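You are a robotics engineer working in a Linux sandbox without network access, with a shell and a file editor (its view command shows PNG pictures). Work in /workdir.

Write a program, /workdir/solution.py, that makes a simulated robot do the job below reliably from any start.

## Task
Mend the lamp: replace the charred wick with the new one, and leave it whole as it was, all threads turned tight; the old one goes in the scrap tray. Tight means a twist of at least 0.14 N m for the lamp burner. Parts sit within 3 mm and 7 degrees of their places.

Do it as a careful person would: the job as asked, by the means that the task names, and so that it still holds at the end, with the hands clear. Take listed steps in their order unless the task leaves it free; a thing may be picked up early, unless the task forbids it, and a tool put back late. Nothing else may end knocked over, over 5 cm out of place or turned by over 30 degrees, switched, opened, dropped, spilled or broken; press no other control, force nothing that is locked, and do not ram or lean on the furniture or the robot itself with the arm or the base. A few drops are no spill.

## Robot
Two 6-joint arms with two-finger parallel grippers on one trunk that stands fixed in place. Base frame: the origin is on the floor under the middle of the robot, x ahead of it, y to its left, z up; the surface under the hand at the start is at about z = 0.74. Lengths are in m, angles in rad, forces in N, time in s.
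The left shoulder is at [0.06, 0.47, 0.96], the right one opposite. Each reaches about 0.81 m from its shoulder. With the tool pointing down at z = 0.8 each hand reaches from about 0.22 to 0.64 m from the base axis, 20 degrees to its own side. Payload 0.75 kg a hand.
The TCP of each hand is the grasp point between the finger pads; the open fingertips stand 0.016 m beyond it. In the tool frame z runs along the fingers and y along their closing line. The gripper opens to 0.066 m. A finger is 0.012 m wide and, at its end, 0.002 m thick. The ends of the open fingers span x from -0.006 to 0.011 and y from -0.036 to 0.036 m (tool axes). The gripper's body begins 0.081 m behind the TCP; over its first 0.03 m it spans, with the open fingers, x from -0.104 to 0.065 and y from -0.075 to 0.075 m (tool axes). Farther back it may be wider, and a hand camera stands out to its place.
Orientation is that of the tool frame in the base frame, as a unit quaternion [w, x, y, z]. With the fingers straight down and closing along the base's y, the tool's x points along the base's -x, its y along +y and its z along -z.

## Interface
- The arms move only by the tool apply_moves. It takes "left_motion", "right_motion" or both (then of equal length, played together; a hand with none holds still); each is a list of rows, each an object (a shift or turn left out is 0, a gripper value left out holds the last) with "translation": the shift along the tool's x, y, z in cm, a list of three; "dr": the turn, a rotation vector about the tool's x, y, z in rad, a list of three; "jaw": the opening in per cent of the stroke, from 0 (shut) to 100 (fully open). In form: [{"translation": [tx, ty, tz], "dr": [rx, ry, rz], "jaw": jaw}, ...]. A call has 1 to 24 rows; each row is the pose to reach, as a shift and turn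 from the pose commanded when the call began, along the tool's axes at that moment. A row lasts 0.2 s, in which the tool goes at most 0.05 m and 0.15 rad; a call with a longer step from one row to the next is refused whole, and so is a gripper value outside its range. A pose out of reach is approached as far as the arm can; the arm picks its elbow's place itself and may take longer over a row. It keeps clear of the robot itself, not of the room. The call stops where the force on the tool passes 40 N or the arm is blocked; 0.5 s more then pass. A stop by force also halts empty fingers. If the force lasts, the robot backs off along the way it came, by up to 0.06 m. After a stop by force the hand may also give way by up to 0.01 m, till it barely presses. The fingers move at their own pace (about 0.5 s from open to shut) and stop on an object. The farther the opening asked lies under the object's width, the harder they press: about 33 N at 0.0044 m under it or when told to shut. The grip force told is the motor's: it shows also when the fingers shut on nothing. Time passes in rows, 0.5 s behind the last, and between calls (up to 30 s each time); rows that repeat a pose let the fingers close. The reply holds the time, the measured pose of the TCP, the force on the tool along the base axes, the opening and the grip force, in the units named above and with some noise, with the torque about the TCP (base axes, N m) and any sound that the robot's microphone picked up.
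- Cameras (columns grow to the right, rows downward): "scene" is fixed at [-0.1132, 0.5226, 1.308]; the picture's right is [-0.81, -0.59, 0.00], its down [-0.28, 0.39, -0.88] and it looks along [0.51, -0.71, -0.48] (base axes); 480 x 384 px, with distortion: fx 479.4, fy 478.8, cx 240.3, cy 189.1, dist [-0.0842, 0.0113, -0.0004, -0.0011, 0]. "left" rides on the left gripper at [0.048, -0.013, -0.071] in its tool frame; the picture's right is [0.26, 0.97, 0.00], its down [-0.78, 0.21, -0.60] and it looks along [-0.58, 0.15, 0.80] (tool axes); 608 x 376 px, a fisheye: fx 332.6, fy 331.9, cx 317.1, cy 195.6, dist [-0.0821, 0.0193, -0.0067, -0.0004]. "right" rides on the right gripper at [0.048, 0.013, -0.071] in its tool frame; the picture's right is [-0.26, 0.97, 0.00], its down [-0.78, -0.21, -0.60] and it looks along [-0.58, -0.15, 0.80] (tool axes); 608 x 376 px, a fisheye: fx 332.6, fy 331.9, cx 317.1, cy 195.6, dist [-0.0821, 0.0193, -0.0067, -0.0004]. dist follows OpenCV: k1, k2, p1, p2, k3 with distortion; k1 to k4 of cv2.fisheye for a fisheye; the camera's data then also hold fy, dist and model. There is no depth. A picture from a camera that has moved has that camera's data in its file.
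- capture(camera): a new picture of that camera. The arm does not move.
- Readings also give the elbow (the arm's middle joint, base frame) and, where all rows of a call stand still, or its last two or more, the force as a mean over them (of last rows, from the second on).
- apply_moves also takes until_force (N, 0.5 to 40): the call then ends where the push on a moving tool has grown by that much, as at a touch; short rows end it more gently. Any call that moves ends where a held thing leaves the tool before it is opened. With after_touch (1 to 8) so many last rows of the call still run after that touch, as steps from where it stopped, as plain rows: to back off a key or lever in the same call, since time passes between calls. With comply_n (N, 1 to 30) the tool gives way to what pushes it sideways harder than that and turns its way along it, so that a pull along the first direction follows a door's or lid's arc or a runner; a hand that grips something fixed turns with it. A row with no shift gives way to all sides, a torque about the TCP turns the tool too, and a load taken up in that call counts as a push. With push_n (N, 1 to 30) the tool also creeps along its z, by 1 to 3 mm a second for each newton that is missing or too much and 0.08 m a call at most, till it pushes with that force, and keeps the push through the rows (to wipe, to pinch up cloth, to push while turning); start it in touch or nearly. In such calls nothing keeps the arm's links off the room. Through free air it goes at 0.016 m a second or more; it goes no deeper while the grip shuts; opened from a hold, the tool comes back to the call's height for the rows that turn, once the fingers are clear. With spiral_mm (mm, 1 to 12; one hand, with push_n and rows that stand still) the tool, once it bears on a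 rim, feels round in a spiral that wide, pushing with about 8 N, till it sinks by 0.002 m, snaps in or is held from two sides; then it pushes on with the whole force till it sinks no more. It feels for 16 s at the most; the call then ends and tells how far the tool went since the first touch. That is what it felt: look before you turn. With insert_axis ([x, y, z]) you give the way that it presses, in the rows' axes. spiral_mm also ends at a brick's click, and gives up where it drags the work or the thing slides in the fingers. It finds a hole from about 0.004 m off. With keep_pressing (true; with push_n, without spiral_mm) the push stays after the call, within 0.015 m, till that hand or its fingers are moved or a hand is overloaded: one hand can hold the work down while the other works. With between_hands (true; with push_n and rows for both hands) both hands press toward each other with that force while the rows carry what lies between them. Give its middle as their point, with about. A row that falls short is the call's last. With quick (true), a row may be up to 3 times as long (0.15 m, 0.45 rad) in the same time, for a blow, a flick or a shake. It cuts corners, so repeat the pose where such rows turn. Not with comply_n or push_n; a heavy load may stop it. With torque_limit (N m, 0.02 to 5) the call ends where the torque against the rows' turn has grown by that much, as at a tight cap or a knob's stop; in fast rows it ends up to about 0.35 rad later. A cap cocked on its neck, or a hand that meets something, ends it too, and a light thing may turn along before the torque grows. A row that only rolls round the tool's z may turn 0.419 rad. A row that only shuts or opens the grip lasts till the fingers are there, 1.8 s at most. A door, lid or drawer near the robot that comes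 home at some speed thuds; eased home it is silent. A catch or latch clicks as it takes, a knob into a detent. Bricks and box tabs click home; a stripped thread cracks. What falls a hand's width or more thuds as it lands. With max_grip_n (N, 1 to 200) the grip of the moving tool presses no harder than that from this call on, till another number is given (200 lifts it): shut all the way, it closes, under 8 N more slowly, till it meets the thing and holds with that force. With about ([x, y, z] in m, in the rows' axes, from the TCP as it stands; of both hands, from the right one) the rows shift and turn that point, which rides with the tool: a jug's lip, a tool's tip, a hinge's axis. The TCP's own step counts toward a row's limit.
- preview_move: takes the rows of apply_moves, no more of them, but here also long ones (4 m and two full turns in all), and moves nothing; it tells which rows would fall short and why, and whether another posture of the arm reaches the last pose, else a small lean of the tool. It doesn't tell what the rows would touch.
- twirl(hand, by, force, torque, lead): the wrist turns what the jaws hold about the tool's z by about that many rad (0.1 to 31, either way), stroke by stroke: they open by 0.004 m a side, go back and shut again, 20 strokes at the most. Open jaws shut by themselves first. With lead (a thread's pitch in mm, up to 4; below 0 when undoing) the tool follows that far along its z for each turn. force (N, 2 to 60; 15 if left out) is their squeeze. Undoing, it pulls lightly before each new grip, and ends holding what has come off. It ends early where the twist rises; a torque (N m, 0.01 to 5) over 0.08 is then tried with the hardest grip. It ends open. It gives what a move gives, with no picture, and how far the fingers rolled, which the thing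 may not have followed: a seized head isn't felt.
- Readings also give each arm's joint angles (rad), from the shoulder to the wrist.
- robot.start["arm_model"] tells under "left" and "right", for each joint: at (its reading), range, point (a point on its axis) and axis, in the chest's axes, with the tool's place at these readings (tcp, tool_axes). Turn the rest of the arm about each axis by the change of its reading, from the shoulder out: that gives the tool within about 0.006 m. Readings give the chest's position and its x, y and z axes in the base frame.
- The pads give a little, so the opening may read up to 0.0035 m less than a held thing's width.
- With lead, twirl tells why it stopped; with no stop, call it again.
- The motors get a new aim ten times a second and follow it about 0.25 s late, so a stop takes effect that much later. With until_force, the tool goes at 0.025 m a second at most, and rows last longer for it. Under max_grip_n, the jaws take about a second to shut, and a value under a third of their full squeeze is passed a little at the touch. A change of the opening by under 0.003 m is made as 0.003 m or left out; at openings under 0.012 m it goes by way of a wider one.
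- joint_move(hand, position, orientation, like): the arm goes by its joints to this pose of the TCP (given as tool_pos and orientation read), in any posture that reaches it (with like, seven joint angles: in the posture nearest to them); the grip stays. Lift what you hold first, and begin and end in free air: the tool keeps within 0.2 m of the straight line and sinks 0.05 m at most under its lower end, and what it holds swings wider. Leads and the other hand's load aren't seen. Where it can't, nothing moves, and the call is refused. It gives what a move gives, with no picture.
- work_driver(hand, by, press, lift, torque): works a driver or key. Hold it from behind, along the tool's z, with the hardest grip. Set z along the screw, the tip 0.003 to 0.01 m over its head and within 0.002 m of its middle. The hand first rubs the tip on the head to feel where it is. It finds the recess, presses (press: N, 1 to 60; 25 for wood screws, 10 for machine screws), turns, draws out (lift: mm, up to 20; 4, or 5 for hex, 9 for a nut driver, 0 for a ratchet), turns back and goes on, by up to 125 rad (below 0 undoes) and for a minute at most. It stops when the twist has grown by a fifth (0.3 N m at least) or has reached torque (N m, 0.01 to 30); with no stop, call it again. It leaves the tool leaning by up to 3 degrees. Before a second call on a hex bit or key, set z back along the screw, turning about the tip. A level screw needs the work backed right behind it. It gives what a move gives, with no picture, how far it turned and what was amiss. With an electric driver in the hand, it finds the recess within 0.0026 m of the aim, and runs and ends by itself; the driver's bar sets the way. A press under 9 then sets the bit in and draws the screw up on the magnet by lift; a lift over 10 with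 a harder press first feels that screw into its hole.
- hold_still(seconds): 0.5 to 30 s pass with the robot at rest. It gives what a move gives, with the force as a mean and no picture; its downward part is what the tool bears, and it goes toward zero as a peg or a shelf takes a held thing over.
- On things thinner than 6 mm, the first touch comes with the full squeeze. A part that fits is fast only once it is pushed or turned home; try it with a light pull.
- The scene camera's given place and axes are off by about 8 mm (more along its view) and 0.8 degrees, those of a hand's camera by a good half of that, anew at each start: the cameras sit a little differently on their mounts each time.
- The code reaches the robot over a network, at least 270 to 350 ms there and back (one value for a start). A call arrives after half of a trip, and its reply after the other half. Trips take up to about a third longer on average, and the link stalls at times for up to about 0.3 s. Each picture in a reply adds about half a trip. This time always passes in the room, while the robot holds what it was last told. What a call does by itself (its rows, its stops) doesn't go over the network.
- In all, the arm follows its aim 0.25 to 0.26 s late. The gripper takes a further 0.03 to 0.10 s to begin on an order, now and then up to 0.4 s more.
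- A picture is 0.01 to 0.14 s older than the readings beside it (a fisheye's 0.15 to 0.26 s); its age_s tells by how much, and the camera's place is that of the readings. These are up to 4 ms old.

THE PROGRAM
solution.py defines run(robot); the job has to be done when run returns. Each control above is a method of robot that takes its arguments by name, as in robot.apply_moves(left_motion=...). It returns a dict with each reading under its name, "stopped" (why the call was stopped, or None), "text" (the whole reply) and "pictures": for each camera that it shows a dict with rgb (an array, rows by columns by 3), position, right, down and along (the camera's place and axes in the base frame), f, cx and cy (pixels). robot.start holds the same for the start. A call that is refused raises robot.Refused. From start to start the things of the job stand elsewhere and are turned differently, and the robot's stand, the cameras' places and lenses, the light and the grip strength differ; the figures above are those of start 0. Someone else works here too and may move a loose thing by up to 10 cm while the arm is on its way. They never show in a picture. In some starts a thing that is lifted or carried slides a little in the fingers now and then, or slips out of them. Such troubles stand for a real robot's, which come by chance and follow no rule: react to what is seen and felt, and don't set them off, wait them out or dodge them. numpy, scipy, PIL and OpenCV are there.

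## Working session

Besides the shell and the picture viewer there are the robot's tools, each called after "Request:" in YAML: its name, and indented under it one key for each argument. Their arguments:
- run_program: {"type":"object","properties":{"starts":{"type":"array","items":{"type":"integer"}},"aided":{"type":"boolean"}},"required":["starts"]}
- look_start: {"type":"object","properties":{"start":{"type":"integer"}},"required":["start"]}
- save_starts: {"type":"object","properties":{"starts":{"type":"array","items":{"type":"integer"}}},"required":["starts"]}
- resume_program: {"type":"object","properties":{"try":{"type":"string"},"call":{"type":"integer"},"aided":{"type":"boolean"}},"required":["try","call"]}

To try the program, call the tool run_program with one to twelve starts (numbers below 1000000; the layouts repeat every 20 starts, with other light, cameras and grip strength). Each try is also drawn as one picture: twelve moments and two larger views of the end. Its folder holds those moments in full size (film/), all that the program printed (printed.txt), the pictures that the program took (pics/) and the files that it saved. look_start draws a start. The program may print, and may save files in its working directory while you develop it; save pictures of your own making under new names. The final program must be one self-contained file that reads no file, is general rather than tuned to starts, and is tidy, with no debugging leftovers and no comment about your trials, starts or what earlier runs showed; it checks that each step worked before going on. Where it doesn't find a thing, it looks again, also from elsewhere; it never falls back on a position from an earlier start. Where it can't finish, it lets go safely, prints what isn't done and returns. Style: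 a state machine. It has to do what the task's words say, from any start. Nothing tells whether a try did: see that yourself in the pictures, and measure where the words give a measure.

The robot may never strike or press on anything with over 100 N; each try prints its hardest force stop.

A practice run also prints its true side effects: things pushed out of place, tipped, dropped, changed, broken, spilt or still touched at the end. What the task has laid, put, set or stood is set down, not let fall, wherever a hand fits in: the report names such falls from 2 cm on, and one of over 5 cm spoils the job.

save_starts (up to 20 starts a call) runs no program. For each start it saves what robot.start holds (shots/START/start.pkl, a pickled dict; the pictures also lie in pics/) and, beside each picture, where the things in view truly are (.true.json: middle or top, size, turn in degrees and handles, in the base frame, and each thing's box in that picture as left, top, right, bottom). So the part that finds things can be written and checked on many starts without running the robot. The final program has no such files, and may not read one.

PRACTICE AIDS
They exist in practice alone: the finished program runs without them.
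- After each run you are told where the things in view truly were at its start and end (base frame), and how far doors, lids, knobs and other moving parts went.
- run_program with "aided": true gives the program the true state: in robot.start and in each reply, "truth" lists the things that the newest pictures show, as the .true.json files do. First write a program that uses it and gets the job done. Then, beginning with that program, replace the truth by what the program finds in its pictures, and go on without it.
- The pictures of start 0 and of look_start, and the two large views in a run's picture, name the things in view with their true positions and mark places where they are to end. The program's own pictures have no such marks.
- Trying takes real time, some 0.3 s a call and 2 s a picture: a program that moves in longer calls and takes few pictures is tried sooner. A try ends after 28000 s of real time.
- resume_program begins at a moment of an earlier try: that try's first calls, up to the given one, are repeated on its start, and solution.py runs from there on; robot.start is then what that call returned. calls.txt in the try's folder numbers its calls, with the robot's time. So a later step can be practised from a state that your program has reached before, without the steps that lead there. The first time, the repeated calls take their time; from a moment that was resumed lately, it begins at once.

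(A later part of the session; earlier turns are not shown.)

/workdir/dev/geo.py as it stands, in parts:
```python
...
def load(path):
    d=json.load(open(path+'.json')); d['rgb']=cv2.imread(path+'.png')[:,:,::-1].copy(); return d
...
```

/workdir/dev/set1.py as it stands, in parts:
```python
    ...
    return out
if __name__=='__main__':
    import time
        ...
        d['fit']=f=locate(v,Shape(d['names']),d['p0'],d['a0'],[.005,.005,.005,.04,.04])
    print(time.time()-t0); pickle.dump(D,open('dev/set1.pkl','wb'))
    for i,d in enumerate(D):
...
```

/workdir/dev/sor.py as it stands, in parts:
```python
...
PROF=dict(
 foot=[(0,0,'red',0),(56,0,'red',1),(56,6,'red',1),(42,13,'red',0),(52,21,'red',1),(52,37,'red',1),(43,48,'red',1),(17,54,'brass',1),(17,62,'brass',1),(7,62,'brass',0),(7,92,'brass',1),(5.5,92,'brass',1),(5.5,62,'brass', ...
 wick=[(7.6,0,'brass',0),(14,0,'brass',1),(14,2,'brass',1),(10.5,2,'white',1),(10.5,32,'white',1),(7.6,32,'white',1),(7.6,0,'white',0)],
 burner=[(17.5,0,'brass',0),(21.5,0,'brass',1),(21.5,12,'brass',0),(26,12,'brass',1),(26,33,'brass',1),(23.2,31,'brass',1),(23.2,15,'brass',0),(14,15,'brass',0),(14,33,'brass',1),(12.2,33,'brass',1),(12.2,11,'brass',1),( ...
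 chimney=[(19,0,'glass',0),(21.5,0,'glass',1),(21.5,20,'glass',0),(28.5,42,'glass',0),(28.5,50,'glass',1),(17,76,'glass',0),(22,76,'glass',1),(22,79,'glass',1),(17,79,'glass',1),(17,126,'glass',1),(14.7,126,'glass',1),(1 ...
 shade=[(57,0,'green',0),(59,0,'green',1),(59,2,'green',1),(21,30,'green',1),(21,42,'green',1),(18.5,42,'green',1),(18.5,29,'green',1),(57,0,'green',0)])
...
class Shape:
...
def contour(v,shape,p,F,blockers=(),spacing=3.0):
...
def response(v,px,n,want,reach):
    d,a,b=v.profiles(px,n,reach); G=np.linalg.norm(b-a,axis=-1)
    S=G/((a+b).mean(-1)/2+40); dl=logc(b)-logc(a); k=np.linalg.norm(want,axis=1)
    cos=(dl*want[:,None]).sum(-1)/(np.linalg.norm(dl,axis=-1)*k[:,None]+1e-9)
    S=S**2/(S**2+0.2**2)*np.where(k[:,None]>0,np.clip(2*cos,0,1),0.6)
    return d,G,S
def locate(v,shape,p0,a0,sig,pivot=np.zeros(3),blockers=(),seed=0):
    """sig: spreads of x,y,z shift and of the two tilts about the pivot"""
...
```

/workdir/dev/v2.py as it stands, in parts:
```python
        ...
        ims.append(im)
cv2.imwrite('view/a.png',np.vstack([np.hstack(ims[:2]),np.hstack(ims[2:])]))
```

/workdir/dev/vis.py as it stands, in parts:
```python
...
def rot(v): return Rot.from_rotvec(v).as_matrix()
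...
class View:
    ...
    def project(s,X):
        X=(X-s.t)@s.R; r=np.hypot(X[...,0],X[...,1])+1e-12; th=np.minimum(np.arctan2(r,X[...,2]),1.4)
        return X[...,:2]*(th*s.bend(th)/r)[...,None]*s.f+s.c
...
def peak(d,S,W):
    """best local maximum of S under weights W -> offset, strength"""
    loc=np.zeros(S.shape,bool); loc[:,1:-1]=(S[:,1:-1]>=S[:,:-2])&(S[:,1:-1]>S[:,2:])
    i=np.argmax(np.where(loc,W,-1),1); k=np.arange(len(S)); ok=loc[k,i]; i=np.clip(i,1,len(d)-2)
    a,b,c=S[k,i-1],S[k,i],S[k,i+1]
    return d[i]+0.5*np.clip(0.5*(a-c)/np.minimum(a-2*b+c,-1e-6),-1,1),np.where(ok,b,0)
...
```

```bash
cd /workdir; echo $PYTHONPATH; python3 dev/set1.py
```

```text
235
27.95685577392578
0 002 3 l fo+ol+bu+ch+sh q 0.42 n 553 dp [-2.  -7.7 -0.6] tilt [-2.4  0.4]
1 002 4 l fo+ol+bu+ch+sh q 0.42 n 561 dp [-1.2 -8.7 -0.3] tilt [-2.4  0.4]
2 002 5 l fo+ol+bu+ch+sh q 0.37 n 433 dp [-1.5 -5.4 -0.6] tilt [-2.7  0.1]
3 002 6 r fo+ol+bu+ch+sh q 0.28 n 975 dp [ 9.4 -5.7  4.2] tilt [-0.5 -0.6]
4 003 3 l fo+ol+bu+ch+sh q 0.37 n 415 dp [-1.7 -5.3 -0.9] tilt [-2.7  0.5]
5 003 4 r fo+ol+bu+ch+sh q 0.27 n 846 dp [ 6.8 -6.2  4. ] tilt [-0.3 -0.5]
6 003 5 l fo+ol+bu+ch+sh q 0.17 n 496 dp [-0.8 -5.8 -0.2] tilt [-2.3  0.1]
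7 003 6 r fo+ol+bu+ch+sh q 0.27 n 845 dp [ 6.5 -6.2  3.7] tilt [-0.3 -0.4]
8 003 8 r fo+ol+bu q 0.26 n 657 dp [ 6.8 -5.9  3.8] tilt [-0.2 -0.3]
9 003 10 r fo+ol+bu q 0.24 n 657 dp [ 6.5 -5.8  3.5] tilt [-0.3 -0.3]
10 003 12 r fo+ol+bu+ch q 0.22 n 797 dp [ 6.5 -6.4  4.1] tilt [-0.1 -0.4]
11 003 13 l fo+ol+bu+ch q 0.52 n 92 dp [-8.8 -2.  -0.1] tilt [-2.  -0.1]
12 003 13 l sh q 0.20 n 637 dp [-0.5 -4.8  0. ] tilt [-2.5 -0.2]
13 003 14 l fo+ol+bu+ch q 0.44 n 209 dp [-8.  -3.1 -1. ] tilt [-2.3 -0.1]
14 003 14 l sh q 0.35 n 496 dp [-0.5 -4.6 -0.3] tilt [-2.6  0.2]
15 003 15 l fo+ol+bu+ch q 0.41 n 450 dp [ 1.  -2.4 -0.1] tilt [-1.9  1. ]
16 003 16 r fo+ol+bu+ch q 0.22 n 803 dp [ 7.  -5.8  2.9] tilt [-0.2 -0.5]
17 003 17 l fo+ol+bu+ch q 0.27 n 627 dp [ 0.6 -3.6  0.1] tilt [-2.   1.3]
18 003 17 l sh q 0.26 n 294 dp [ 4.2 -8.2  1.5] tilt [-2.8  0.5]
19 003 18 r fo+ol+bu+ch q 0.22 n 806 dp [ 7.  -6.7  2.4] tilt [-0.2 -0.9]
20 003 20 r fo+ol+bu q 0.25 n 663 dp [ 6.8 -6.1  3. ] tilt [-0.2 -0.5]
21 003 22 r fo+ol+bu q 0.29 n 662 dp [ 7.  -5.9  3.4] tilt [-0.1 -0.3]
22 003 24 l fo+ol+bu q 0.20 n 739 dp [ -6.7 -10.9  -0.5] tilt [-1.7  0.5]
23 003 24 l ch q 0.18 n 480 dp [-0.2 -5.3 -0.8] tilt [-1.6 -0. ]
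24 003 24 l sh q 0.18 n 277 dp [ 1.6 -7.3  1.5] tilt [-1.7  3.2]
25 003 25 l fo+ol+bu q 0.28 n 686 dp [ -5.4 -11.4  -2.7] tilt [-2.1  0.2]
26 003 25 l ch q 0.32 n 307 dp [ 0.9 -5.7 -2. ] tilt [-1.5 -0.3]
27 003 25 l sh q 0.30 n 276 dp [ 0.4 -6.3 -0.1] tilt [-2.3  2.1]
28 003 26 l fo+ol+bu q 0.28 n 637 dp [-2.  -4.3 -0.4] tilt [-3.   0.7]
29 003 27 r fo+ol+bu q 0.30 n 661 dp [ 7.5 -5.9  3.8] tilt [ 0.  -0.2]
31 003 28 l fo+ol+bu q 0.19 n 814 dp [-1.2 -5.6 -1.2] tilt [-2.6  0.4]
32 003 28 l sh q 0.28 n 333 dp [ 5.7 -6.5  1.3] tilt [-2.7  1.2]
33 003 29 r fo+ol+bu q 0.29 n 659 dp [ 7.3 -5.6  3.7] tilt [-0.1 -0.2]
35 003 30 l fo+ol+bu q 0.14 n 867 dp [-1.1 -5.7 -4.3] tilt [-1.6 -0.3]
36 003 31 r fo+ol+bu q 0.27 n 662 dp [ 7.  -6.2  3.5] tilt [-0.3 -0.4]
38 003 32 l fo+ol+bu q 0.15 n 917 dp [-1.  -5.  -3.5] tilt [-1.6  1.1]
40 003 32 l sh q 0.24 n 424 dp [ 7.  -5.9  0.5] tilt [-1.6  1. ]
41 003 33 r fo+ol+bu q 0.29 n 663 dp [ 7.9 -5.4  4.2] tilt [-0.  -0.2]
43 005 1 r fo+ol+bu q 0.26 n 663 dp [ 6.3 -6.   3.6] tilt [-0.4 -0.4]
45 005 2 l fo+ol+bu q 0.17 n 940 dp [-2.8 -5.8 -0.8] tilt [-3.3  0.6]
46 005 3 r fo+ol+bu q 0.31 n 622 dp [ 8.8 -7.8  3.6] tilt [-0.3 -0.7]
47 005 4 r fo+ol+bu q 0.31 n 620 dp [ 9.  -8.   3.7] tilt [-0.4 -0.5]
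48 005 5 l fo+ol+bu q 0.16 n 868 dp [-1.6 -5.1 -3.9] tilt [-2.7 -0.2]
49 005 6 r fo+ol q 0.30 n 545 dp [ 9.1 -8.3  3.4] tilt [-0.4 -0.6]
50 005 7 r fo+ol q 0.31 n 546 dp [ 9.1 -8.3  3.7] tilt [-0.5 -0.4]
51 005 9 r fo+ol q 0.30 n 548 dp [ 9.  -9.1  3.6] tilt [-0.4 -0.5]
52 005 10 r fo+ol q 0.29 n 546 dp [ 9.3 -8.5  3.6] tilt [-0.6 -0.4]
53 005 12 r fo+ol q 0.31 n 547 dp [ 9.2 -8.8  3.7] tilt [-0.5 -0.4]
54 005 13 r fo+ol q 0.30 n 547 dp [ 9.2 -8.7  3.6] tilt [-0.5 -0.4]
55 005 15 r fo+ol q 0.29 n 547 dp [ 9.2 -8.8  3.7] tilt [-0.6 -0.3]
56 005 16 r fo+ol q 0.29 n 547 dp [ 9.1 -8.8  3.6] tilt [-0.6 -0.4]
57 005 18 r fo+ol q 0.30 n 547 dp [ 9.3 -8.8  3.6] tilt [-0.6 -0.3]
58 005 19 r fo+ol q 0.28 n 549 dp [ 9.1 -8.7  3.4] tilt [-0.7 -0.4]
59 005 21 r fo+ol q 0.29 n 549 dp [ 8.9 -8.6  3.3] tilt [-0.7 -0.5]
60 005 22 r fo+ol q 0.30 n 548 dp [ 9.1 -8.8  3.7] tilt [-0.5 -0.5]
61 005 24 r fo+ol q 0.29 n 549 dp [ 9.2 -8.6  3.3] tilt [-0.5 -0.5]
62 005 25 r fo+ol q 0.29 n 549 dp [ 9.  -8.7  3.4] tilt [-0.6 -0.5]
63 006 0 r fo+ol q 0.29 n 548 dp [ 8.8 -8.6  3.6] tilt [-0.7 -0.3]
64 006 2 r fo q 0.33 n 486 dp [ 8.5 -8.5  2.6] tilt [-0.8 -0.5]
65 006 4 r fo q 0.34 n 485 dp [ 9.  -8.8  3.6] tilt [-0.5 -0.4]
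66 006 6 r fo+ol q 0.35 n 548 dp [ 9.2 -8.6  3.1] tilt [-0.5 -0.5]
67 006 7 l fo+ol q 0.33 n 287 dp [ -4.4 -12.2   2. ] tilt [-1.5  0.4]
68 006 7 l bu q 0.17 n 685 dp [-0.8 -6.8 -5.4] tilt [-2.   1.1]
69 006 8 l fo+ol q 0.33 n 552 dp [ -2.6 -13.    1.6] tilt [-1.4  1. ]
70 006 8 l bu q 0.22 n 474 dp [-0.2 -6.2 -5.5] tilt [-1.1  1.9]
71 006 8 l ch q 0.22 n 256 dp [ 4.2 -9.1 -4.8] tilt [-3.2  0.2]
72 006 9 l fo+ol q 0.29 n 670 dp [-1.5 -3.9 -0.7] tilt [-2.7  1.2]
73 006 9 l sh q 0.25 n 339 dp [ 5.2 -6.4  1.3] tilt [-2.7  1. ]
74 006 10 r fo+ol q 0.35 n 548 dp [ 9.  -8.8  3.4] tilt [-0.4 -0.6]
75 006 10 r bu q 0.51 n 76 dp [ 6.3  0.9 -0.5] tilt [-2.5 -0.7]
76 006 11 l fo+ol q 0.20 n 791 dp [ 0.2 -6.3 -1.3] tilt [-2.   0.5]
77 006 11 l sh q 0.27 n 303 dp [ 6.5 -7.8  1.1] tilt [-2.9  1.2]
78 006 12 r fo+ol q 0.32 n 549 dp [ 8.7 -8.6  3.2] tilt [-0.5 -0.6]
79 006 12 r bu q 0.52 n 76 dp [ 6.2  1.  -0.5] tilt [-2.6 -0.7]
80 006 13 l fo+ol q 0.20 n 545 dp [-0.3 -5.4 -1.6] tilt [-1.5  0.7]
81 006 13 l sh q 0.27 n 294 dp [ 6.2 -7.   0.5] tilt [-2.7  1.3]
82 006 14 r fo+ol q 0.33 n 549 dp [ 9.  -8.8  3.3] tilt [-0.4 -0.6]
83 006 14 r bu q 0.52 n 76 dp [ 6.3  0.9 -0.4] tilt [-2.5 -0.7]
84 006 16 r fo q 0.33 n 486 dp [ 8.7 -8.5  3.5] tilt [-0.5 -0.5]
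85 006 16 r bu q 0.51 n 76 dp [ 6.2  1.1 -0.6] tilt [-2.6 -0.7]
86 006 18 r fo q 0.35 n 486 dp [ 8.9 -8.6  3.3] tilt [-0.4 -0.6]
87 006 18 r bu q 0.52 n 76 dp [ 6.3  1.1 -0.6] tilt [-2.5 -0.7]
88 006 19 r fo q 0.35 n 486 dp [ 8.9 -8.6  3.3] tilt [-0.3 -0.6]
89 006 19 r bu q 0.51 n 76 dp [ 6.2  1.  -0.5] tilt [-2.6 -0.7]
90 006 20 l fo q 0.35 n 440 dp [ -6.3 -10.5   2. ] tilt [-2.  -0.1]
91 006 20 l ol q 0.32 n 287 dp [-1.2 -7.9 -2.1] tilt [-1.9  0.3]
92 006 20 l bu q 0.33 n 50 dp [-3.1 -2.4  0.7] tilt [-0.9  1.5]
93 006 20 l ch q 0.34 n 229 dp [ 0.4 -8.1  1. ] tilt [-4.7  0.3]
94 006 20 l sh q 0.02 n 95 dp [-0.2 -0.2 -0.1] tilt [0.1 0. ]
95 006 21 l fo q 0.32 n 642 dp [ -5.3 -11.5  -0.2] tilt [-1.7  0.5]
96 006 21 l ol q 0.41 n 206 dp [-2.  -7.  -3.3] tilt [-2.5  1.1]
97 006 21 l bu q 0.22 n 63 dp [-4.7 -1.9 -1.7] tilt [-2.5  2.2]
98 006 21 l ch q 0.27 n 407 dp [ 1.9 -7.4 -1.6] tilt [-2.5  1.9]
99 006 21 l sh q 0.01 n 145 dp [ 0.5 -0.8  0.1] tilt [-0.1  0.1]
100 006 22 l fo q 0.37 n 500 dp [-1.9 -5.2  0.1] tilt [-2.6  0.7]
101 006 22 l sh q 0.26 n 340 dp [ 4.9 -6.4  1.6] tilt [-2.6  1.1]
102 006 23 r fo q 0.35 n 485 dp [ 9.1 -8.5  3.3] tilt [-0.3 -0.6]
104 006 23 r bu q 0.50 n 76 dp [ 6.4  1.  -0.5] tilt [-2.5 -0.7]
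105 006 24 l fo q 0.30 n 659 dp [-1.9 -8.4 -1.6] tilt [-2.1  0.1]
106 006 24 l sh q 0.35 n 383 dp [  2.3 -10.1  -0.4] tilt [-2.9  0.3]
107 006 25 r fo q 0.35 n 485 dp [ 9.  -8.5  3.4] tilt [-0.4 -0.5]
109 006 25 r bu q 0.51 n 76 dp [ 6.3  1.  -0.6] tilt [-2.6 -0.7]
110 006 26 r fo q 0.24 n 746 dp [  9.3 -10.3   3.5] tilt [0.1 0.2]
111 006 26 r ol q 0.14 n 85 dp [-8.6 -0.3  0.8] tilt [ 1.4 -0.4]
112 006 26 r bu q 0.24 n 356 dp [ 9.1  4.4 -5.6] tilt [-0.5 -0.1]
114 006 26 r sh q 0.11 n 240 dp [ 6.7 -0.9  3.3] tilt [ 0.5 -0.3]
115 006 27 r fo q 0.39 n 416 dp [ 14.  -10.9   1.9] tilt [-1.  0.]
116 006 27 r ol q 0.09 n 173 dp [ 1.1 -3.9  1.5] tilt [-0.4 -0.4]
117 006 27 r bu q 0.25 n 287 dp [11.5  3.8 -3. ] tilt [-1.3  0.5]
118 006 27 r ch q 0.09 n 241 dp [-9.   1.1  0.2] tilt [ 0.8 -0.6]
119 006 27 r sh q 0.28 n 260 dp [-6.9  0.9  8.4] tilt [-1.7 -3.5]
120 007 3 r wi q 0.47 n 168 dp [-1.7 -0.7 -2. ] tilt [ 0.2 -1.6]
121 007 4 r wi q 0.47 n 168 dp [-2.1 -0.3 -2. ] tilt [ 0.1 -1.4]
122 007 5 r wi q 0.45 n 140 dp [-1.4 -0.8 -2.1] tilt [ 0.4 -1.6]
123 007 6 r wi q 0.55 n 71 dp [-1.5  1.3 -0.6] tilt [ 0.7 -0.6]
124 007 7 l fo+ol+bu+ch+sh q 0.32 n 235 dp [-5.7 -6.1 -0.1] tilt [-0.6 -0.5]
125 007 8 l fo+ol+bu+ch+sh q 0.32 n 270 dp [-5.6 -6.5 -0. ] tilt [-0.8 -0.8]
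126 007 9 l fo+ol+bu+ch+sh q 0.32 n 281 dp [-5.8 -6.3  0.1] tilt [-0.7 -0.6]
127 007 10 l fo+ol+bu+ch+sh q 0.28 n 345 dp [-6.6 -6.6  0.7] tilt [-1.5 -1.1]
128 007 11 l fo+ol+bu+ch+sh q 0.34 n 779 dp [ -3.2 -10.2   0.5] tilt [-2.5  0.5]
132 007 15 l fo+ol+bu+ch+sh q 0.38 n 682 dp [-3.5 -9.4 -0.2] tilt [-2.2  0.4]
136 007 19 l fo+ol+bu+ch+sh q 0.39 n 693 dp [-2.5 -5.8 -0.4] tilt [-2.9 -0.1]
140 007 23 l fo+ol+bu+ch+sh q 0.40 n 646 dp [-2.4 -7.4 -0.7] tilt [-2.6  0.3]
144 007 27 l fo+ol+bu+ch+sh q 0.39 n 676 dp [-2.7 -4.2 -0.8] tilt [-3.1 -0.2]
148 007 31 l fo+ol+bu+ch+sh q 0.35 n 703 dp [-3.2 -5.8 -0.8] tilt [-2.6  0.1]
151 007 34 l fo+ol+bu+ch+sh q 0.42 n 371 dp [-1.7 -5.4 -0.7] tilt [-2.1  0.8]
152 007 35 l fo+ol+bu+ch+sh q 0.42 n 385 dp [-1.3 -5.1 -0.5] tilt [-2.4  0.8]
153 007 36 l fo+ol+bu+ch+sh q 0.41 n 399 dp [-1.4 -5.  -0.5] tilt [-2.7  0.6]
154 007 37 l fo+ol+bu+ch+sh q 0.38 n 419 dp [-1.2 -5.6 -0.5] tilt [-2.8  0.2]
155 007 38 l fo+ol+bu+ch+sh q 0.38 n 423 dp [-1.2 -5.4 -0.4] tilt [-2.5 -0. ]
156 007 39 l fo+ol+bu+ch+sh q 0.38 n 411 dp [-1.3 -5.3 -0.7] tilt [-2.2 -0.1]
157 007 40 l fo+ol+bu+ch+sh q 0.41 n 388 dp [-1.4 -5.2 -0.7] tilt [-2.   0.1]
158 007 3 r wi q 0.45 n 153 dp [ 2.2 -5.8 -1.9] tilt [1.8 0.7]
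159 007 4 r wi q 0.46 n 153 dp [ 2.1 -5.7 -1.8] tilt [1.7 0.7]
160 007 5 r wi q 0.46 n 153 dp [ 2.1 -5.9 -1.7] tilt [1.7 0.7]
161 007 6 r wi q 0.45 n 153 dp [ 1.9 -6.  -1.8] tilt [1.7 0.7]
162 007 7 l fo+ol+bu+ch+sh q 0.30 n 342 dp [11.5  2.5  1.2] tilt [2.2 2. ]
163 007 8 l fo+ol+bu+ch+sh q 0.30 n 395 dp [12.2  2.5  0.7] tilt [2.4 2.1]
164 007 9 l fo+ol+bu+ch+sh q 0.29 n 426 dp [12.3  2.5  0.9] tilt [2.4 2. ]
165 007 10 l fo+ol+bu+ch+sh q 0.26 n 646 dp [11.5  4.   0.2] tilt [2.2 2.8]
168 007 13 l fo+ol+bu+ch+sh q 0.39 n 538 dp [1.4 1.6 1.5] tilt [3.1 3.2]
172 007 17 l fo+ol+bu+ch+sh q 0.35 n 643 dp [1.8 2.6 1.7] tilt [3.3 2.8]
176 007 21 l fo+ol+bu+ch+sh q 0.38 n 553 dp [-1.1  3.3 -0.9] tilt [3.4 3. ]
180 007 25 l fo+ol+bu+ch+sh q 0.31 n 694 dp [ 0.6  4.2 -0.3] tilt [3.4 2.9]
184 007 28 l fo+ol+bu+ch+sh q 0.31 n 681 dp [0.2 4.9 0.4] tilt [3.4 2.8]
188 007 32 l fo+ol+bu+ch+sh q 0.36 n 582 dp [-0.8  3.   1.3] tilt [3.3 2.8]
190 007 34 l fo+ol+bu+ch+sh q 0.41 n 412 dp [-2.4  2.9  0.7] tilt [3.6 3.1]
191 007 35 l fo+ol+bu+ch+sh q 0.40 n 396 dp [-2.3  2.8  0.9] tilt [3.4 3. ]
192 007 36 l fo+ol+bu+ch+sh q 0.38 n 369 dp [-2.3  3.   1. ] tilt [3.3 2.9]
193 007 37 l fo+ol+bu+ch+sh q 0.37 n 351 dp [-2.   2.4  0.9] tilt [3.1 2.9]
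194 007 38 l fo+ol+bu+ch+sh q 0.38 n 354 dp [-2.4  2.8  1.1] tilt [3.4 2.5]
195 007 39 l fo+ol+bu+ch+sh q 0.39 n 360 dp [-2.3  2.8  1. ] tilt [3.6 2.5]
196 007 40 l fo+ol+bu+ch+sh q 0.41 n 368 dp [-2.6  3.3  1.8] tilt [3.8 2.5]
200 007 6 r wi q 0.48 n 110 dp [ 7.7 -6.3 -0.1] tilt [-1.9  1.2]
201 007 7 l fo+ol+bu+ch+sh q 0.37 n 436 dp [ 6.6 -4.7  2.5] tilt [0.4 2.5]
202 007 8 l fo+ol+bu+ch+sh q 0.38 n 494 dp [ 6.7 -4.5  2.4] tilt [0.4 2.6]
203 007 9 l fo+ol+bu+ch+sh q 0.31 n 653 dp [ 6.5 -3.9  1.7] tilt [0.4 2.9]
204 007 10 l fo+ol+bu+ch+sh q 0.34 n 752 dp [ 6.2 -3.7  1.4] tilt [0.4 3.1]
208 007 14 l fo+ol+bu+ch+sh q 0.41 n 572 dp [-1.4 -4.6  4.1] tilt [0.8 4.1]
212 007 18 l fo+ol+bu+ch+sh q 0.37 n 694 dp [-3.9 -3.9  2.5] tilt [1.7 3.9]
216 007 22 l fo+ol+bu+ch+sh q 0.37 n 619 dp [-2.2 -4.6  1.8] tilt [1. 4.]
220 007 26 l fo+ol+bu+ch+sh q 0.32 n 784 dp [-3.3 -3.6  2.8] tilt [1.6 3.8]
224 007 30 l fo+ol+bu+ch+sh q 0.43 n 533 dp [-3.  -4.8  2.4] tilt [1.2 4. ]
228 007 34 l fo+ol+bu+ch+sh q 0.45 n 395 dp [-4.3 -3.6  3. ] tilt [1.7 4.3]
229 007 35 l fo+ol+bu+ch+sh q 0.46 n 388 dp [-4.2 -3.8  2.9] tilt [1.5 4.2]
230 007 36 l fo+ol+bu+ch+sh q 0.43 n 369 dp [-4.3 -3.9  2.9] tilt [1.3 4.1]
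231 007 37 l fo+ol+bu+ch+sh q 0.41 n 358 dp [-4.3 -4.   2.7] tilt [1.3 3.9]
232 007 38 l fo+ol+bu+ch+sh q 0.42 n 353 dp [-4.3 -4.1  2.9] tilt [1.4 3.7]
233 007 39 l fo+ol+bu+ch+sh q 0.43 n 354 dp [-4.1 -4.3  2.9] tilt [1.7 3.6]
234 007 40 l fo+ol+bu+ch+sh q 0.42 n 362 dp [-4.  -4.1  3. ] tilt [2.  3.7]
```

```bash
cd /workdir; cat > dev/ba.py <<'E'
from sor import *
import sor,copy
FIX={('foot',0,1),('foot',1,0),('foot',1,1),('foot',10,1),('wick',4,1),('wick',1,1),('burner',1,1),('burner',3,0),('chimney',9,1),('chimney',1,1),('shade',1,0),('shade',1,1)}
def adjust(D,prof,sched,fix=FIX,ties=(),prior=2.0):
    keys=[(k,i,j) for k in prof for i in range(len(prof[k])) for j in (0,1)]; idx={k:i for i,k in enumerate(keys)}; N=len(keys)
    g0=np.array([prof[k][i][j] for k,i,j in keys],float); g=g0.copy()
    for s in sched:
        H=np.diag([1e6 if k in fix else prior**-2 for k in keys]); B=-H@(g-g0); back=[]; rr=[]
        for a,b in ties:
            e=np.zeros(N); e[idx[a]]=1; e[idx[b]]=-1; H+=1e6*np.outer(e,e); B-=1e6*e*(e@g)
        for d in D:
            v=d['v']; f=d['fit']; sh=Shape(d['names'],prof); p,F=f['p'],f['F']
            X,px,n,want,(I,U,E)=contour(v,sh,p,F,d.get('block',()))
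            if len(X)<30: back.append(None); continue
            dd,G,S=response(v,px,n,want,int(2*s+2)); r,st=peak(dd,G,S*np.exp(-0.5*(dd/s)**2))
            w=S[np.arange(len(r)),np.clip(np.round((r-dd[0])*2).astype(int),0,len(dd)-1)]*(st>0)/(1+(r/(0.6*s))**2)/4
            W=X@F.T+p; dn=lambda dW:((v.project(W+dW*1e-5)-px)*n).sum(1)/1e-5
            Jp=np.array([dn(e) for e in np.eye(3)]+[dn(np.cross(F[:,k],W-p)) for k in (0,1)]).T
            Jr,Jz=dn(E@F.T)/1000,dn(F[:,2])/1000; Jg=np.zeros((len(r),N)); k=np.arange(len(r))
            for ii,ww in ((sh.iA,1-U),(sh.iB,U)):
                c=np.array([idx[ii[i]+(0,)] for i in I]); Jg[k,c]+=ww*Jr; Jg[k,c+1]+=ww*Jz
            Hp=Jp.T@(w[:,None]*Jp)+np.diag([1e4]*3+[3e3]*2); Hg=Jg.T@(w[:,None]*Jp); bp=Jp.T@(w*r); K=Hg@np.linalg.inv(Hp)
            H+=Jg.T@(w[:,None]*Jg)-K@Hg.T; B+=Jg.T@(w*r)-K@bp; back.append((Hp,Hg,bp)); rr.append(w.mean()*4)
        dg=np.linalg.solve(H,B); g+=dg
        for d,b in zip(D,back):
            if b: x=np.linalg.solve(b[0],b[2]-b[1].T@dg); f=d['fit']; f['p']=f['p']+x[:3]; f['F']=rot(f['F'][:,:2]@x[3:])@f['F']; f['a']=f['F'][:,2]
        prof={k:[(round(float(g[idx[k,i,0]]),2),round(float(g[idx[k,i,1]]),2))+tuple(P[2:]) for i,P in enumerate(prof[k])] for k in prof}
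    print('q',np.mean(rr))
    return prof
def autoties(prof):
    T=[]
    for k,P in prof.items():
        for i in range(len(P)-1):
            for j in (0,1):
                if P[i][j]==P[i+1][j]: T.append(((k,i,j),(k,i+1,j)))
        if P[0][:2]==P[-1][:2]: T+=[((k,0,j),(k,len(P)-1,j)) for j in (0,1)]
    return T
def sheet(D,ids,prof,out='view/a.png',cols=4,size=470):
    ims=[]
    for i in ids:
        d=D[i]; sh=Shape(d['names'],prof); f=d['fit']; px=contour(d['v'],sh,f['p'],f['F'])[1]
        lo,hi=px.min(0)-10,px.max(0)+10; s=max(hi-lo); sc=size/s; c=(lo+hi)/2-s/2
        im=cv2.warpAffine((255*(d['v'].img[:,:,::-1]/255.)**0.8).astype(np.uint8),np.array([[sc,0,-c[0]*sc],[0,sc,-c[1]*sc]]),(size,size),flags=cv2.INTER_CUBIC)
        for q in contour(d['v'],sh,f['p'],f['F'],d.get('block',()),max(2,9/sc))[1]: cv2.circle(im,tuple(int(x*8) for x in (q-c)*sc),7,(255,255,0),-1,cv2.LINE_AA,3)
        cv2.putText(im,str(i),(3,15),0,0.5,(0,255,255),1); ims.append(im)
    while len(ims)%cols: ims.append(ims[0]*0)
    cv2.imwrite(out,np.vstack([np.hstack(ims[i:i+cols]) for i in range(0,len(ims),cols)]))
if __name__=='__main__':
    D=pickle.load(open('dev/set1.pkl','rb'))
    use=[0,2,3,4,6,10,12,14,15,16,17,21,22,23,25,26,27,28,29,31,35,38,45,48,67,68,69,70,72,73,74,76,80,86,90,91,95,96,98,100,105,106,110,112,115,117,120,124,128,136,158,162,168,176,201,208,216,228]
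    ties=autoties(PROF)+[(('burner',4,1),('burner',8,1))]
    prof=adjust([D[i] for i in use],PROF,[4,4,3,3,3,2,2,2,1.5,1.5,1,1],fix=FIX|{('burner',4,1)},ties=ties)
    for k in prof: print(k,[p[:2] for p in prof[k]])
    pickle.dump((prof,D),open('dev/ba.pkl','wb'))
    sheet(D,[110,105,76,35,68,23,16,12,91,120,3,117],prof)
E
python3 dev/ba.py
```

```text
q 0.40273694517815517
foot [(0.0, 0.0), (56.0, 0.0), (56.0, 5.86), (43.93, 11.6), (52.11, 22.2), (52.11, 38.27), (42.11, 49.31), (16.9, 53.23), (16.9, 61.18), (6.77, 61.18), (6.77, 92.0), (5.64, 92.0), (5.64, 62.0), (0.0, 62.0)]
wick [(7.3, 0.0), (13.99, 0.0), (13.99, 3.41), (10.44, 3.41), (10.44, 32.0), (7.3, 32.0), (7.3, 0.0)]
burner [(17.5, 0.0), (20.82, 0.0), (20.82, 12.21), (26.0, 12.21), (26.0, 33.0), (23.24, 30.04), (23.24, 15.0), (13.14, 15.0), (13.14, 33.0), (11.37, 33.0), (11.37, 14.26), (17.5, 14.26), (17.5, 0.0)]
chimney [(19.0, 0.0), (22.12, 0.0), (22.12, 20.12), (28.91, 42.01), (28.91, 46.59), (17.67, 76.88), (21.91, 76.88), (21.91, 76.85), (17.09, 76.85), (17.09, 126.0), (14.51, 126.0), (14.51, 0.0)]
shade [(57.0, 0.0), (59.0, 0.0), (59.0, 2.68), (20.92, 30.34), (20.92, 42.1), (17.87, 42.1), (17.87, 28.4), (57.0, 0.0)]/workdir/dev/vis.py:8: RuntimeWarning: invalid value encountered in divide
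  def unit(v): v=np.asarray(v,float); return v/np.linalg.norm(v,axis=-1,keepdims=True)
```

View /workdir/view/a.png

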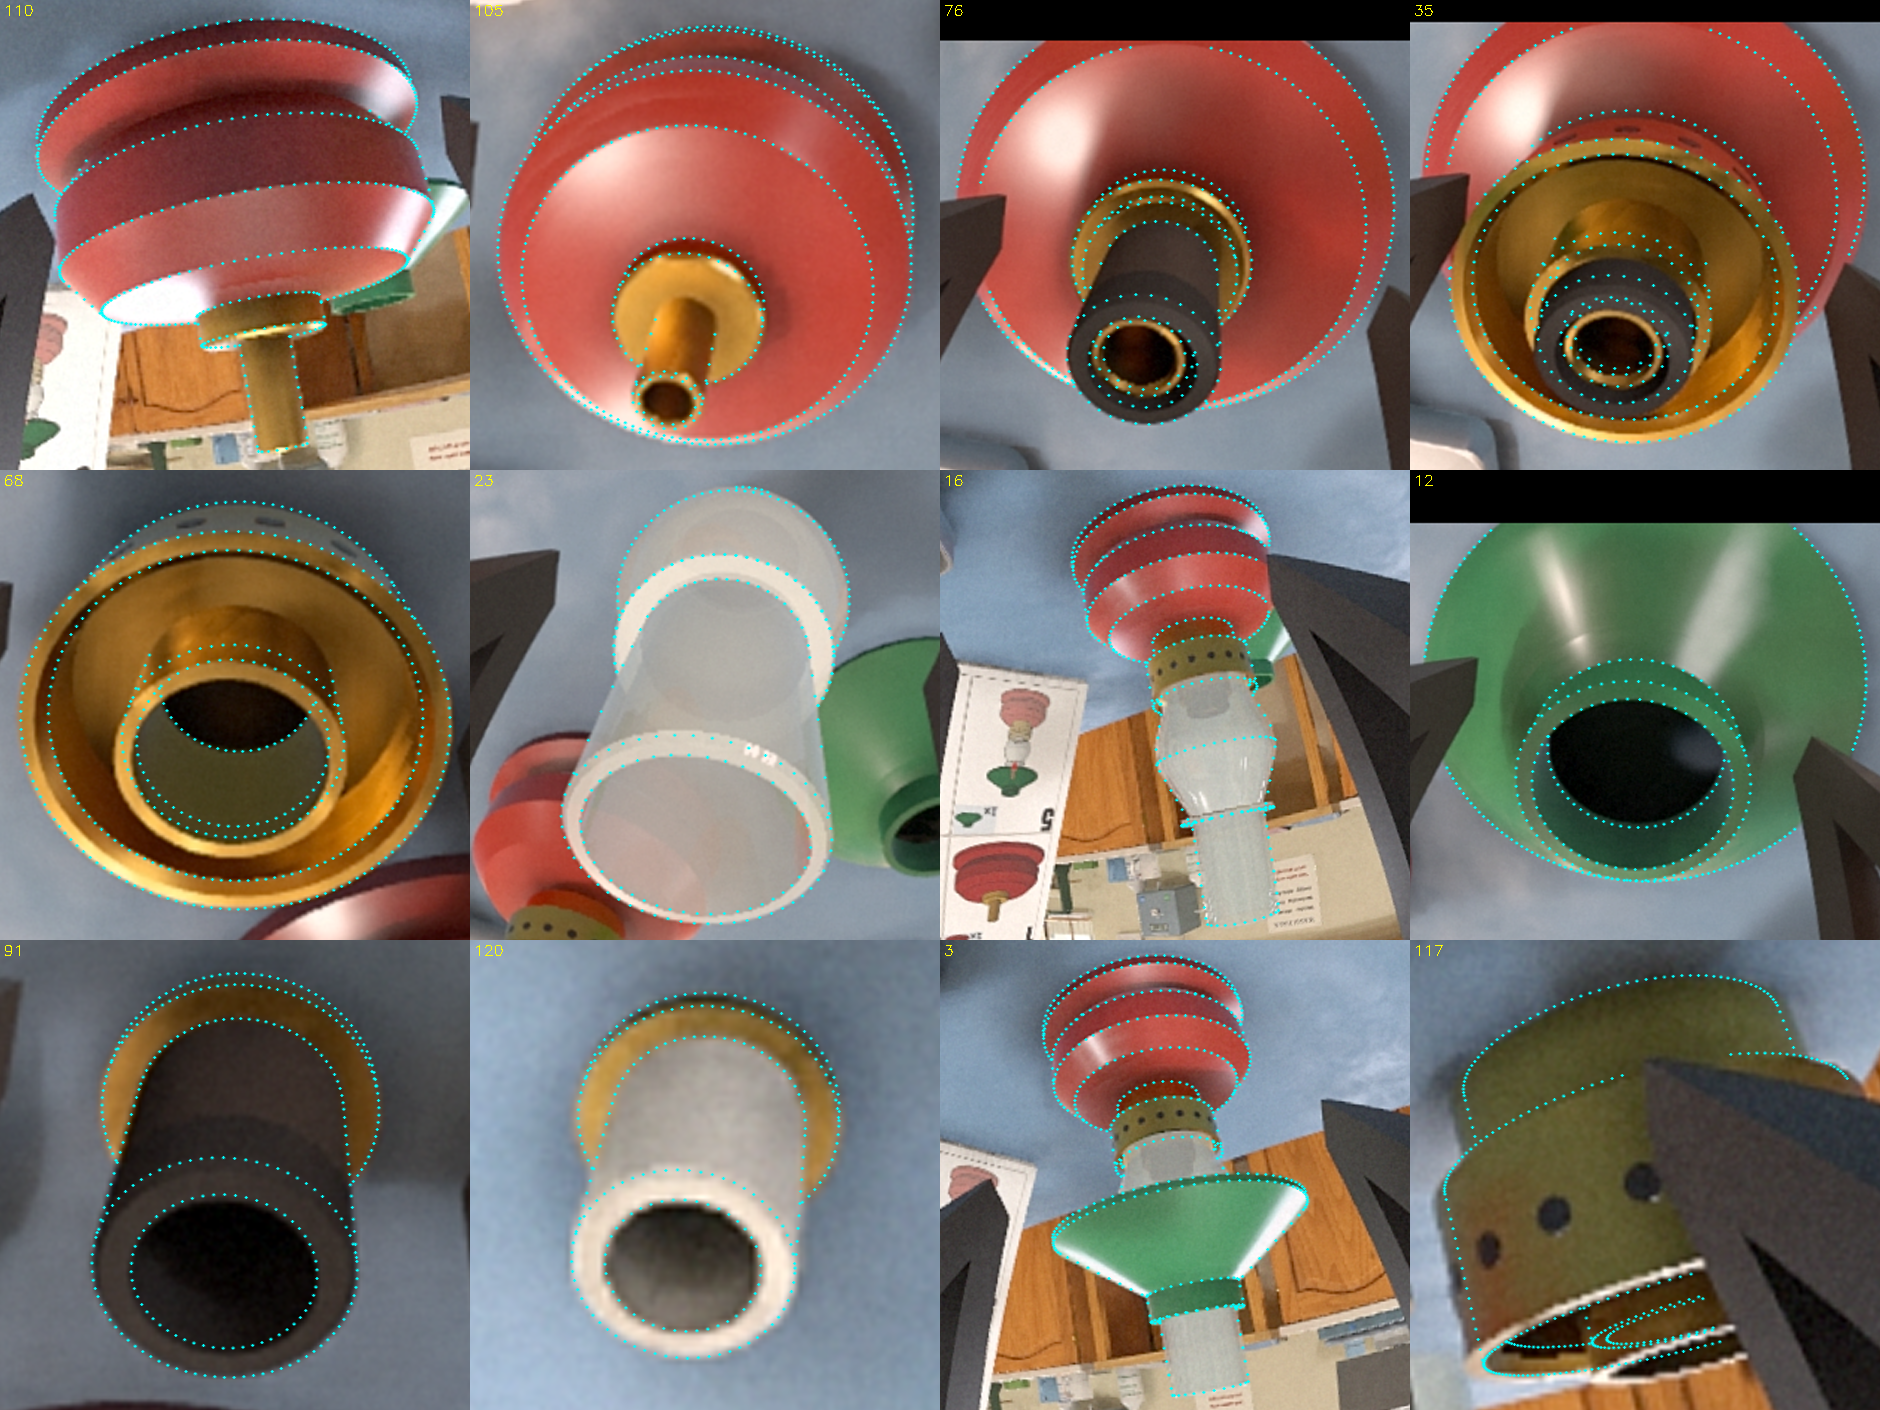

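```bash
cd /workdir; cat > dev/ba2.py <<'E'
from ba import *
P=dict(
 foot=[(0,0,'red',0),(56,0,'red',1),(56,6,'red',1),(44,12,'red',0),(52,22,'red',1),(52,38,'red',1),(42,49,'red',1),(17,53.5,'brass',0),(17,60.5,'brass',1),(15.5,62,'brass',0),(6.8,62,'brass',0),(6.8,92,'brass',1),(5.4,92,'brass',1),(5.4,62,'brass',0),(0,62,'brass',0)],
 wick=[(7.4,0,'brass',0),(13.8,0,'brass',1),(13.8,2.5,'brass',1),(10.5,2.5,'white',1),(10.5,31,'white',1),(9.6,32,'white',0),(7.4,32,'white',1),(7.4,0,'white',0)],
 burner=[(17.5,0,'brass',0),(21,0,'brass',1),(21,11,'brass',0),(26,11,'brass',1),(26,29,'brass',1),(25,29,'brass',0),(23.2,27,'brass',1),(23.2,15,'brass',0),(13.4,15,'brass',0),(13.4,33,'brass',1),(11.7,33,'brass',1),(11.7,13,'brass',1),(17.5,11,'brass',0),(17.5,0,'brass',0)],
 chimney=[(19,0,'glass',0),(22,0,'glass',1),(22,20,'glass',0),(28.6,42,'glass',0),(28.6,48,'glass',1),(17.5,74,'glass',0),(22,74,'glass',0),(22,77,'glass',1),(17,77,'glass',1),(17,126,'glass',1),(14.5,126,'glass',1),(14.5,0,'glass',0)],
 shade=[(57,0,'green',0),(59,0,'green',1),(59,2.5,'green',1),(21,30.3,'green',1),(21,42,'green',1),(17.9,42,'green',1),(17.9,28.4,'green',1),(57,0,'green',0)])
_,D=pickle.load(open('dev/ba.pkl','rb'))
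use=[0,2,3,4,6,10,12,14,15,16,17,21,22,23,25,26,27,28,29,31,35,38,45,48,67,68,69,70,72,73,74,76,80,86,90,91,95,96,98,100,105,106,110,112,115,117,120,121,124,128,136,158,162,168,176,201,208,216,228]
fix={('foot',0,1),('foot',1,0),('foot',1,1),('foot',11,1),('wick',5,1),('wick',1,1),('burner',1,1),('burner',3,0),('burner',9,1),('chimney',9,1),('chimney',1,1),('shade',1,0),('shade',1,1),('shade',4,1),('foot',9,1),('chimney',6,1)}
for rnd in range(2):
    for i in use:
        d=D[i]; f=d['fit']
        if d['names']==['burner'] or rnd: d['fit']=locate(d['v'],Shape(d['names'],P),f['p'],f['a'],[.002,.002,.003,.02,.02])
    P=adjust([D[i] for i in use],P,[3,3,2,2,1.5,1.5,1,1],fix=fix,ties=autoties(P),prior=1.0)
for k in P: print(k,[p[:2] for p in P[k]])
pickle.dump((P,D),open('dev/ba2.pkl','wb'))
sheet(D,[76,35,68,117,91,120,70,45],P)
for i in use:
    d=D[i]; f=d['fit']
    if d['run'][:3] in('003','006') and d['h']=='left': print(i,d['k'],d['names'][-1][:2],'dp',((d['R']@f['p']+d['P']-d['W'])*1e3).round(1),'tilt',np.degrees(d['R']@f['a'])[:2].round(1),end=' | ')
E
python3 dev/ba2.py
```

```text
q 0.42891317072025603
q 0.4393476893658589
foot [(0.0, -0.0), (56.0, -0.0), (56.0, 5.76), (44.3, 11.88), (51.92, 21.86), (51.92, 37.86), (41.96, 48.95), (16.85, 53.43), (16.85, 60.76), (15.39, 62.0), (6.39, 62.0), (6.39, 92.0), (5.54, 92.0), (5.54, 62.0), (0.0, 62.0)]
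wick [(7.42, 0.0), (14.01, 0.0), (14.01, 3.11), (10.51, 3.11), (10.51, 30.96), (9.6, 32.0), (7.42, 32.0), (7.42, 0.0)]
burner [(17.5, -0.0), (21.01, -0.0), (21.01, 11.89), (26.0, 11.89), (26.0, 29.12), (25.0, 29.12), (22.56, 27.01), (22.56, 15.0), (13.04, 15.0), (13.04, 33.0), (11.09, 33.0), (11.09, 11.84), (17.5, 11.0), (17.5, -0.0)]
chimney [(19.0, -0.0), (22.42, -0.0), (22.42, 19.87), (28.97, 41.99), (28.97, 45.86), (17.25, 74.0), (21.99, 74.0), (21.99, 75.26), (17.07, 75.26), (17.07, 126.0), (14.53, 126.0), (14.53, 0.0)]
shade [(57.0, 0.0), (59.0, 0.0), (59.0, 2.65), (20.93, 30.24), (20.93, 42.0), (17.88, 42.0), (17.88, 28.3), (57.0, 0.0)]
4 3 sh dp [ 9.4 -7.1 -0.8] tilt [-2.6  0.4] | 6 5 sh dp [ 6.3 -6.9  0.2] tilt [-2.6  0.4] | 12 13 sh dp [ 1.6 -4.8  0.2] tilt [-2.5 -0.1] | 14 14 sh dp [ 3.9 -4.9 -0.2] tilt [-2.5  0. ] | 15 15 ch dp [ 9.1 -6.8 -0.1] tilt [-1.9  1. ] | 17 17 ch dp [ 6.4 -7.5  0.6] tilt [-1.8  1.2] | 22 24 bu dp [ -3.4 -11.8   3.6] tilt [-2.4  0.8] | 23 24 ch dp [ 3.7 -5.8 -0. ] tilt [-2.2  0.4] | 25 25 bu dp [  0.4 -11.3   2.8] tilt [-2.6  0.6] | 26 25 ch dp [ 7.  -5.7 -1.3] tilt [-2.3  0.2] | 27 25 sh dp [  7.2 -12.7   4.6] tilt [-2.5  0.3] | 28 26 bu dp [ 7.4 -6.5 -0.6] tilt [-2.6  0.3] | 31 28 bu dp [ 3.7 -6.5 -0.6] tilt [-2.4  0.4] | 35 30 bu dp [ 2.4 -6.3 -0.6] tilt [-2.4  0.2] | 38 32 bu dp [ 2.2 -4.5 -0.4] tilt [-2.3  0.1] | 67 7 ol dp [ -1.7 -13.9   3.5] tilt [-2.2  0.9] | 68 7 bu dp [-0.5 -6.9 -0.9] tilt [-2.4  1. ] | 69 8 ol dp [  0.1 -14.8   3.5] tilt [-2.2  1.1] | 70 8 bu dp [ 1.4 -8.1 -1. ] tilt [-2.4  1.3] | 72 9 ol dp [ 4.4 -6.5 -0.8] tilt [-2.4  0.9] | 73 9 sh dp [11.  -8.6  0.8] tilt [-2.5  0.3] | 76 11 ol dp [ 3.3 -7.7 -0.1] tilt [-2.4  1.2] | 80 13 ol dp [ 2.3 -6.8 -0.5] tilt [-2.  1.] | 90 20 fo dp [ -4.  -12.2   3.8] tilt [-2.5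  0.8] | 91 20 ol dp [-0.5 -7.7 -0.4] tilt [-2.1  0.6] | 95 21 fo dp [ -2.7 -12.5   3.1] tilt [-2.4  0.9] | 96 21 ol dp [ 0.5 -8.  -1.1] tilt [-2.1  0.7] | 98 21 ch dp [ 5.1 -9.6  0. ] tilt [-2.4  2.1] | 100 22 fo dp [ 4.1 -6.6 -0.3] tilt [-2.3  0.5] | 105 24 fo dp [ 3.8 -8.8  1.2] tilt [-2.6  0.7] | 106 24 sh dp [ 10.5 -11.    2.6] tilt [-2.6  0.2] | 
```

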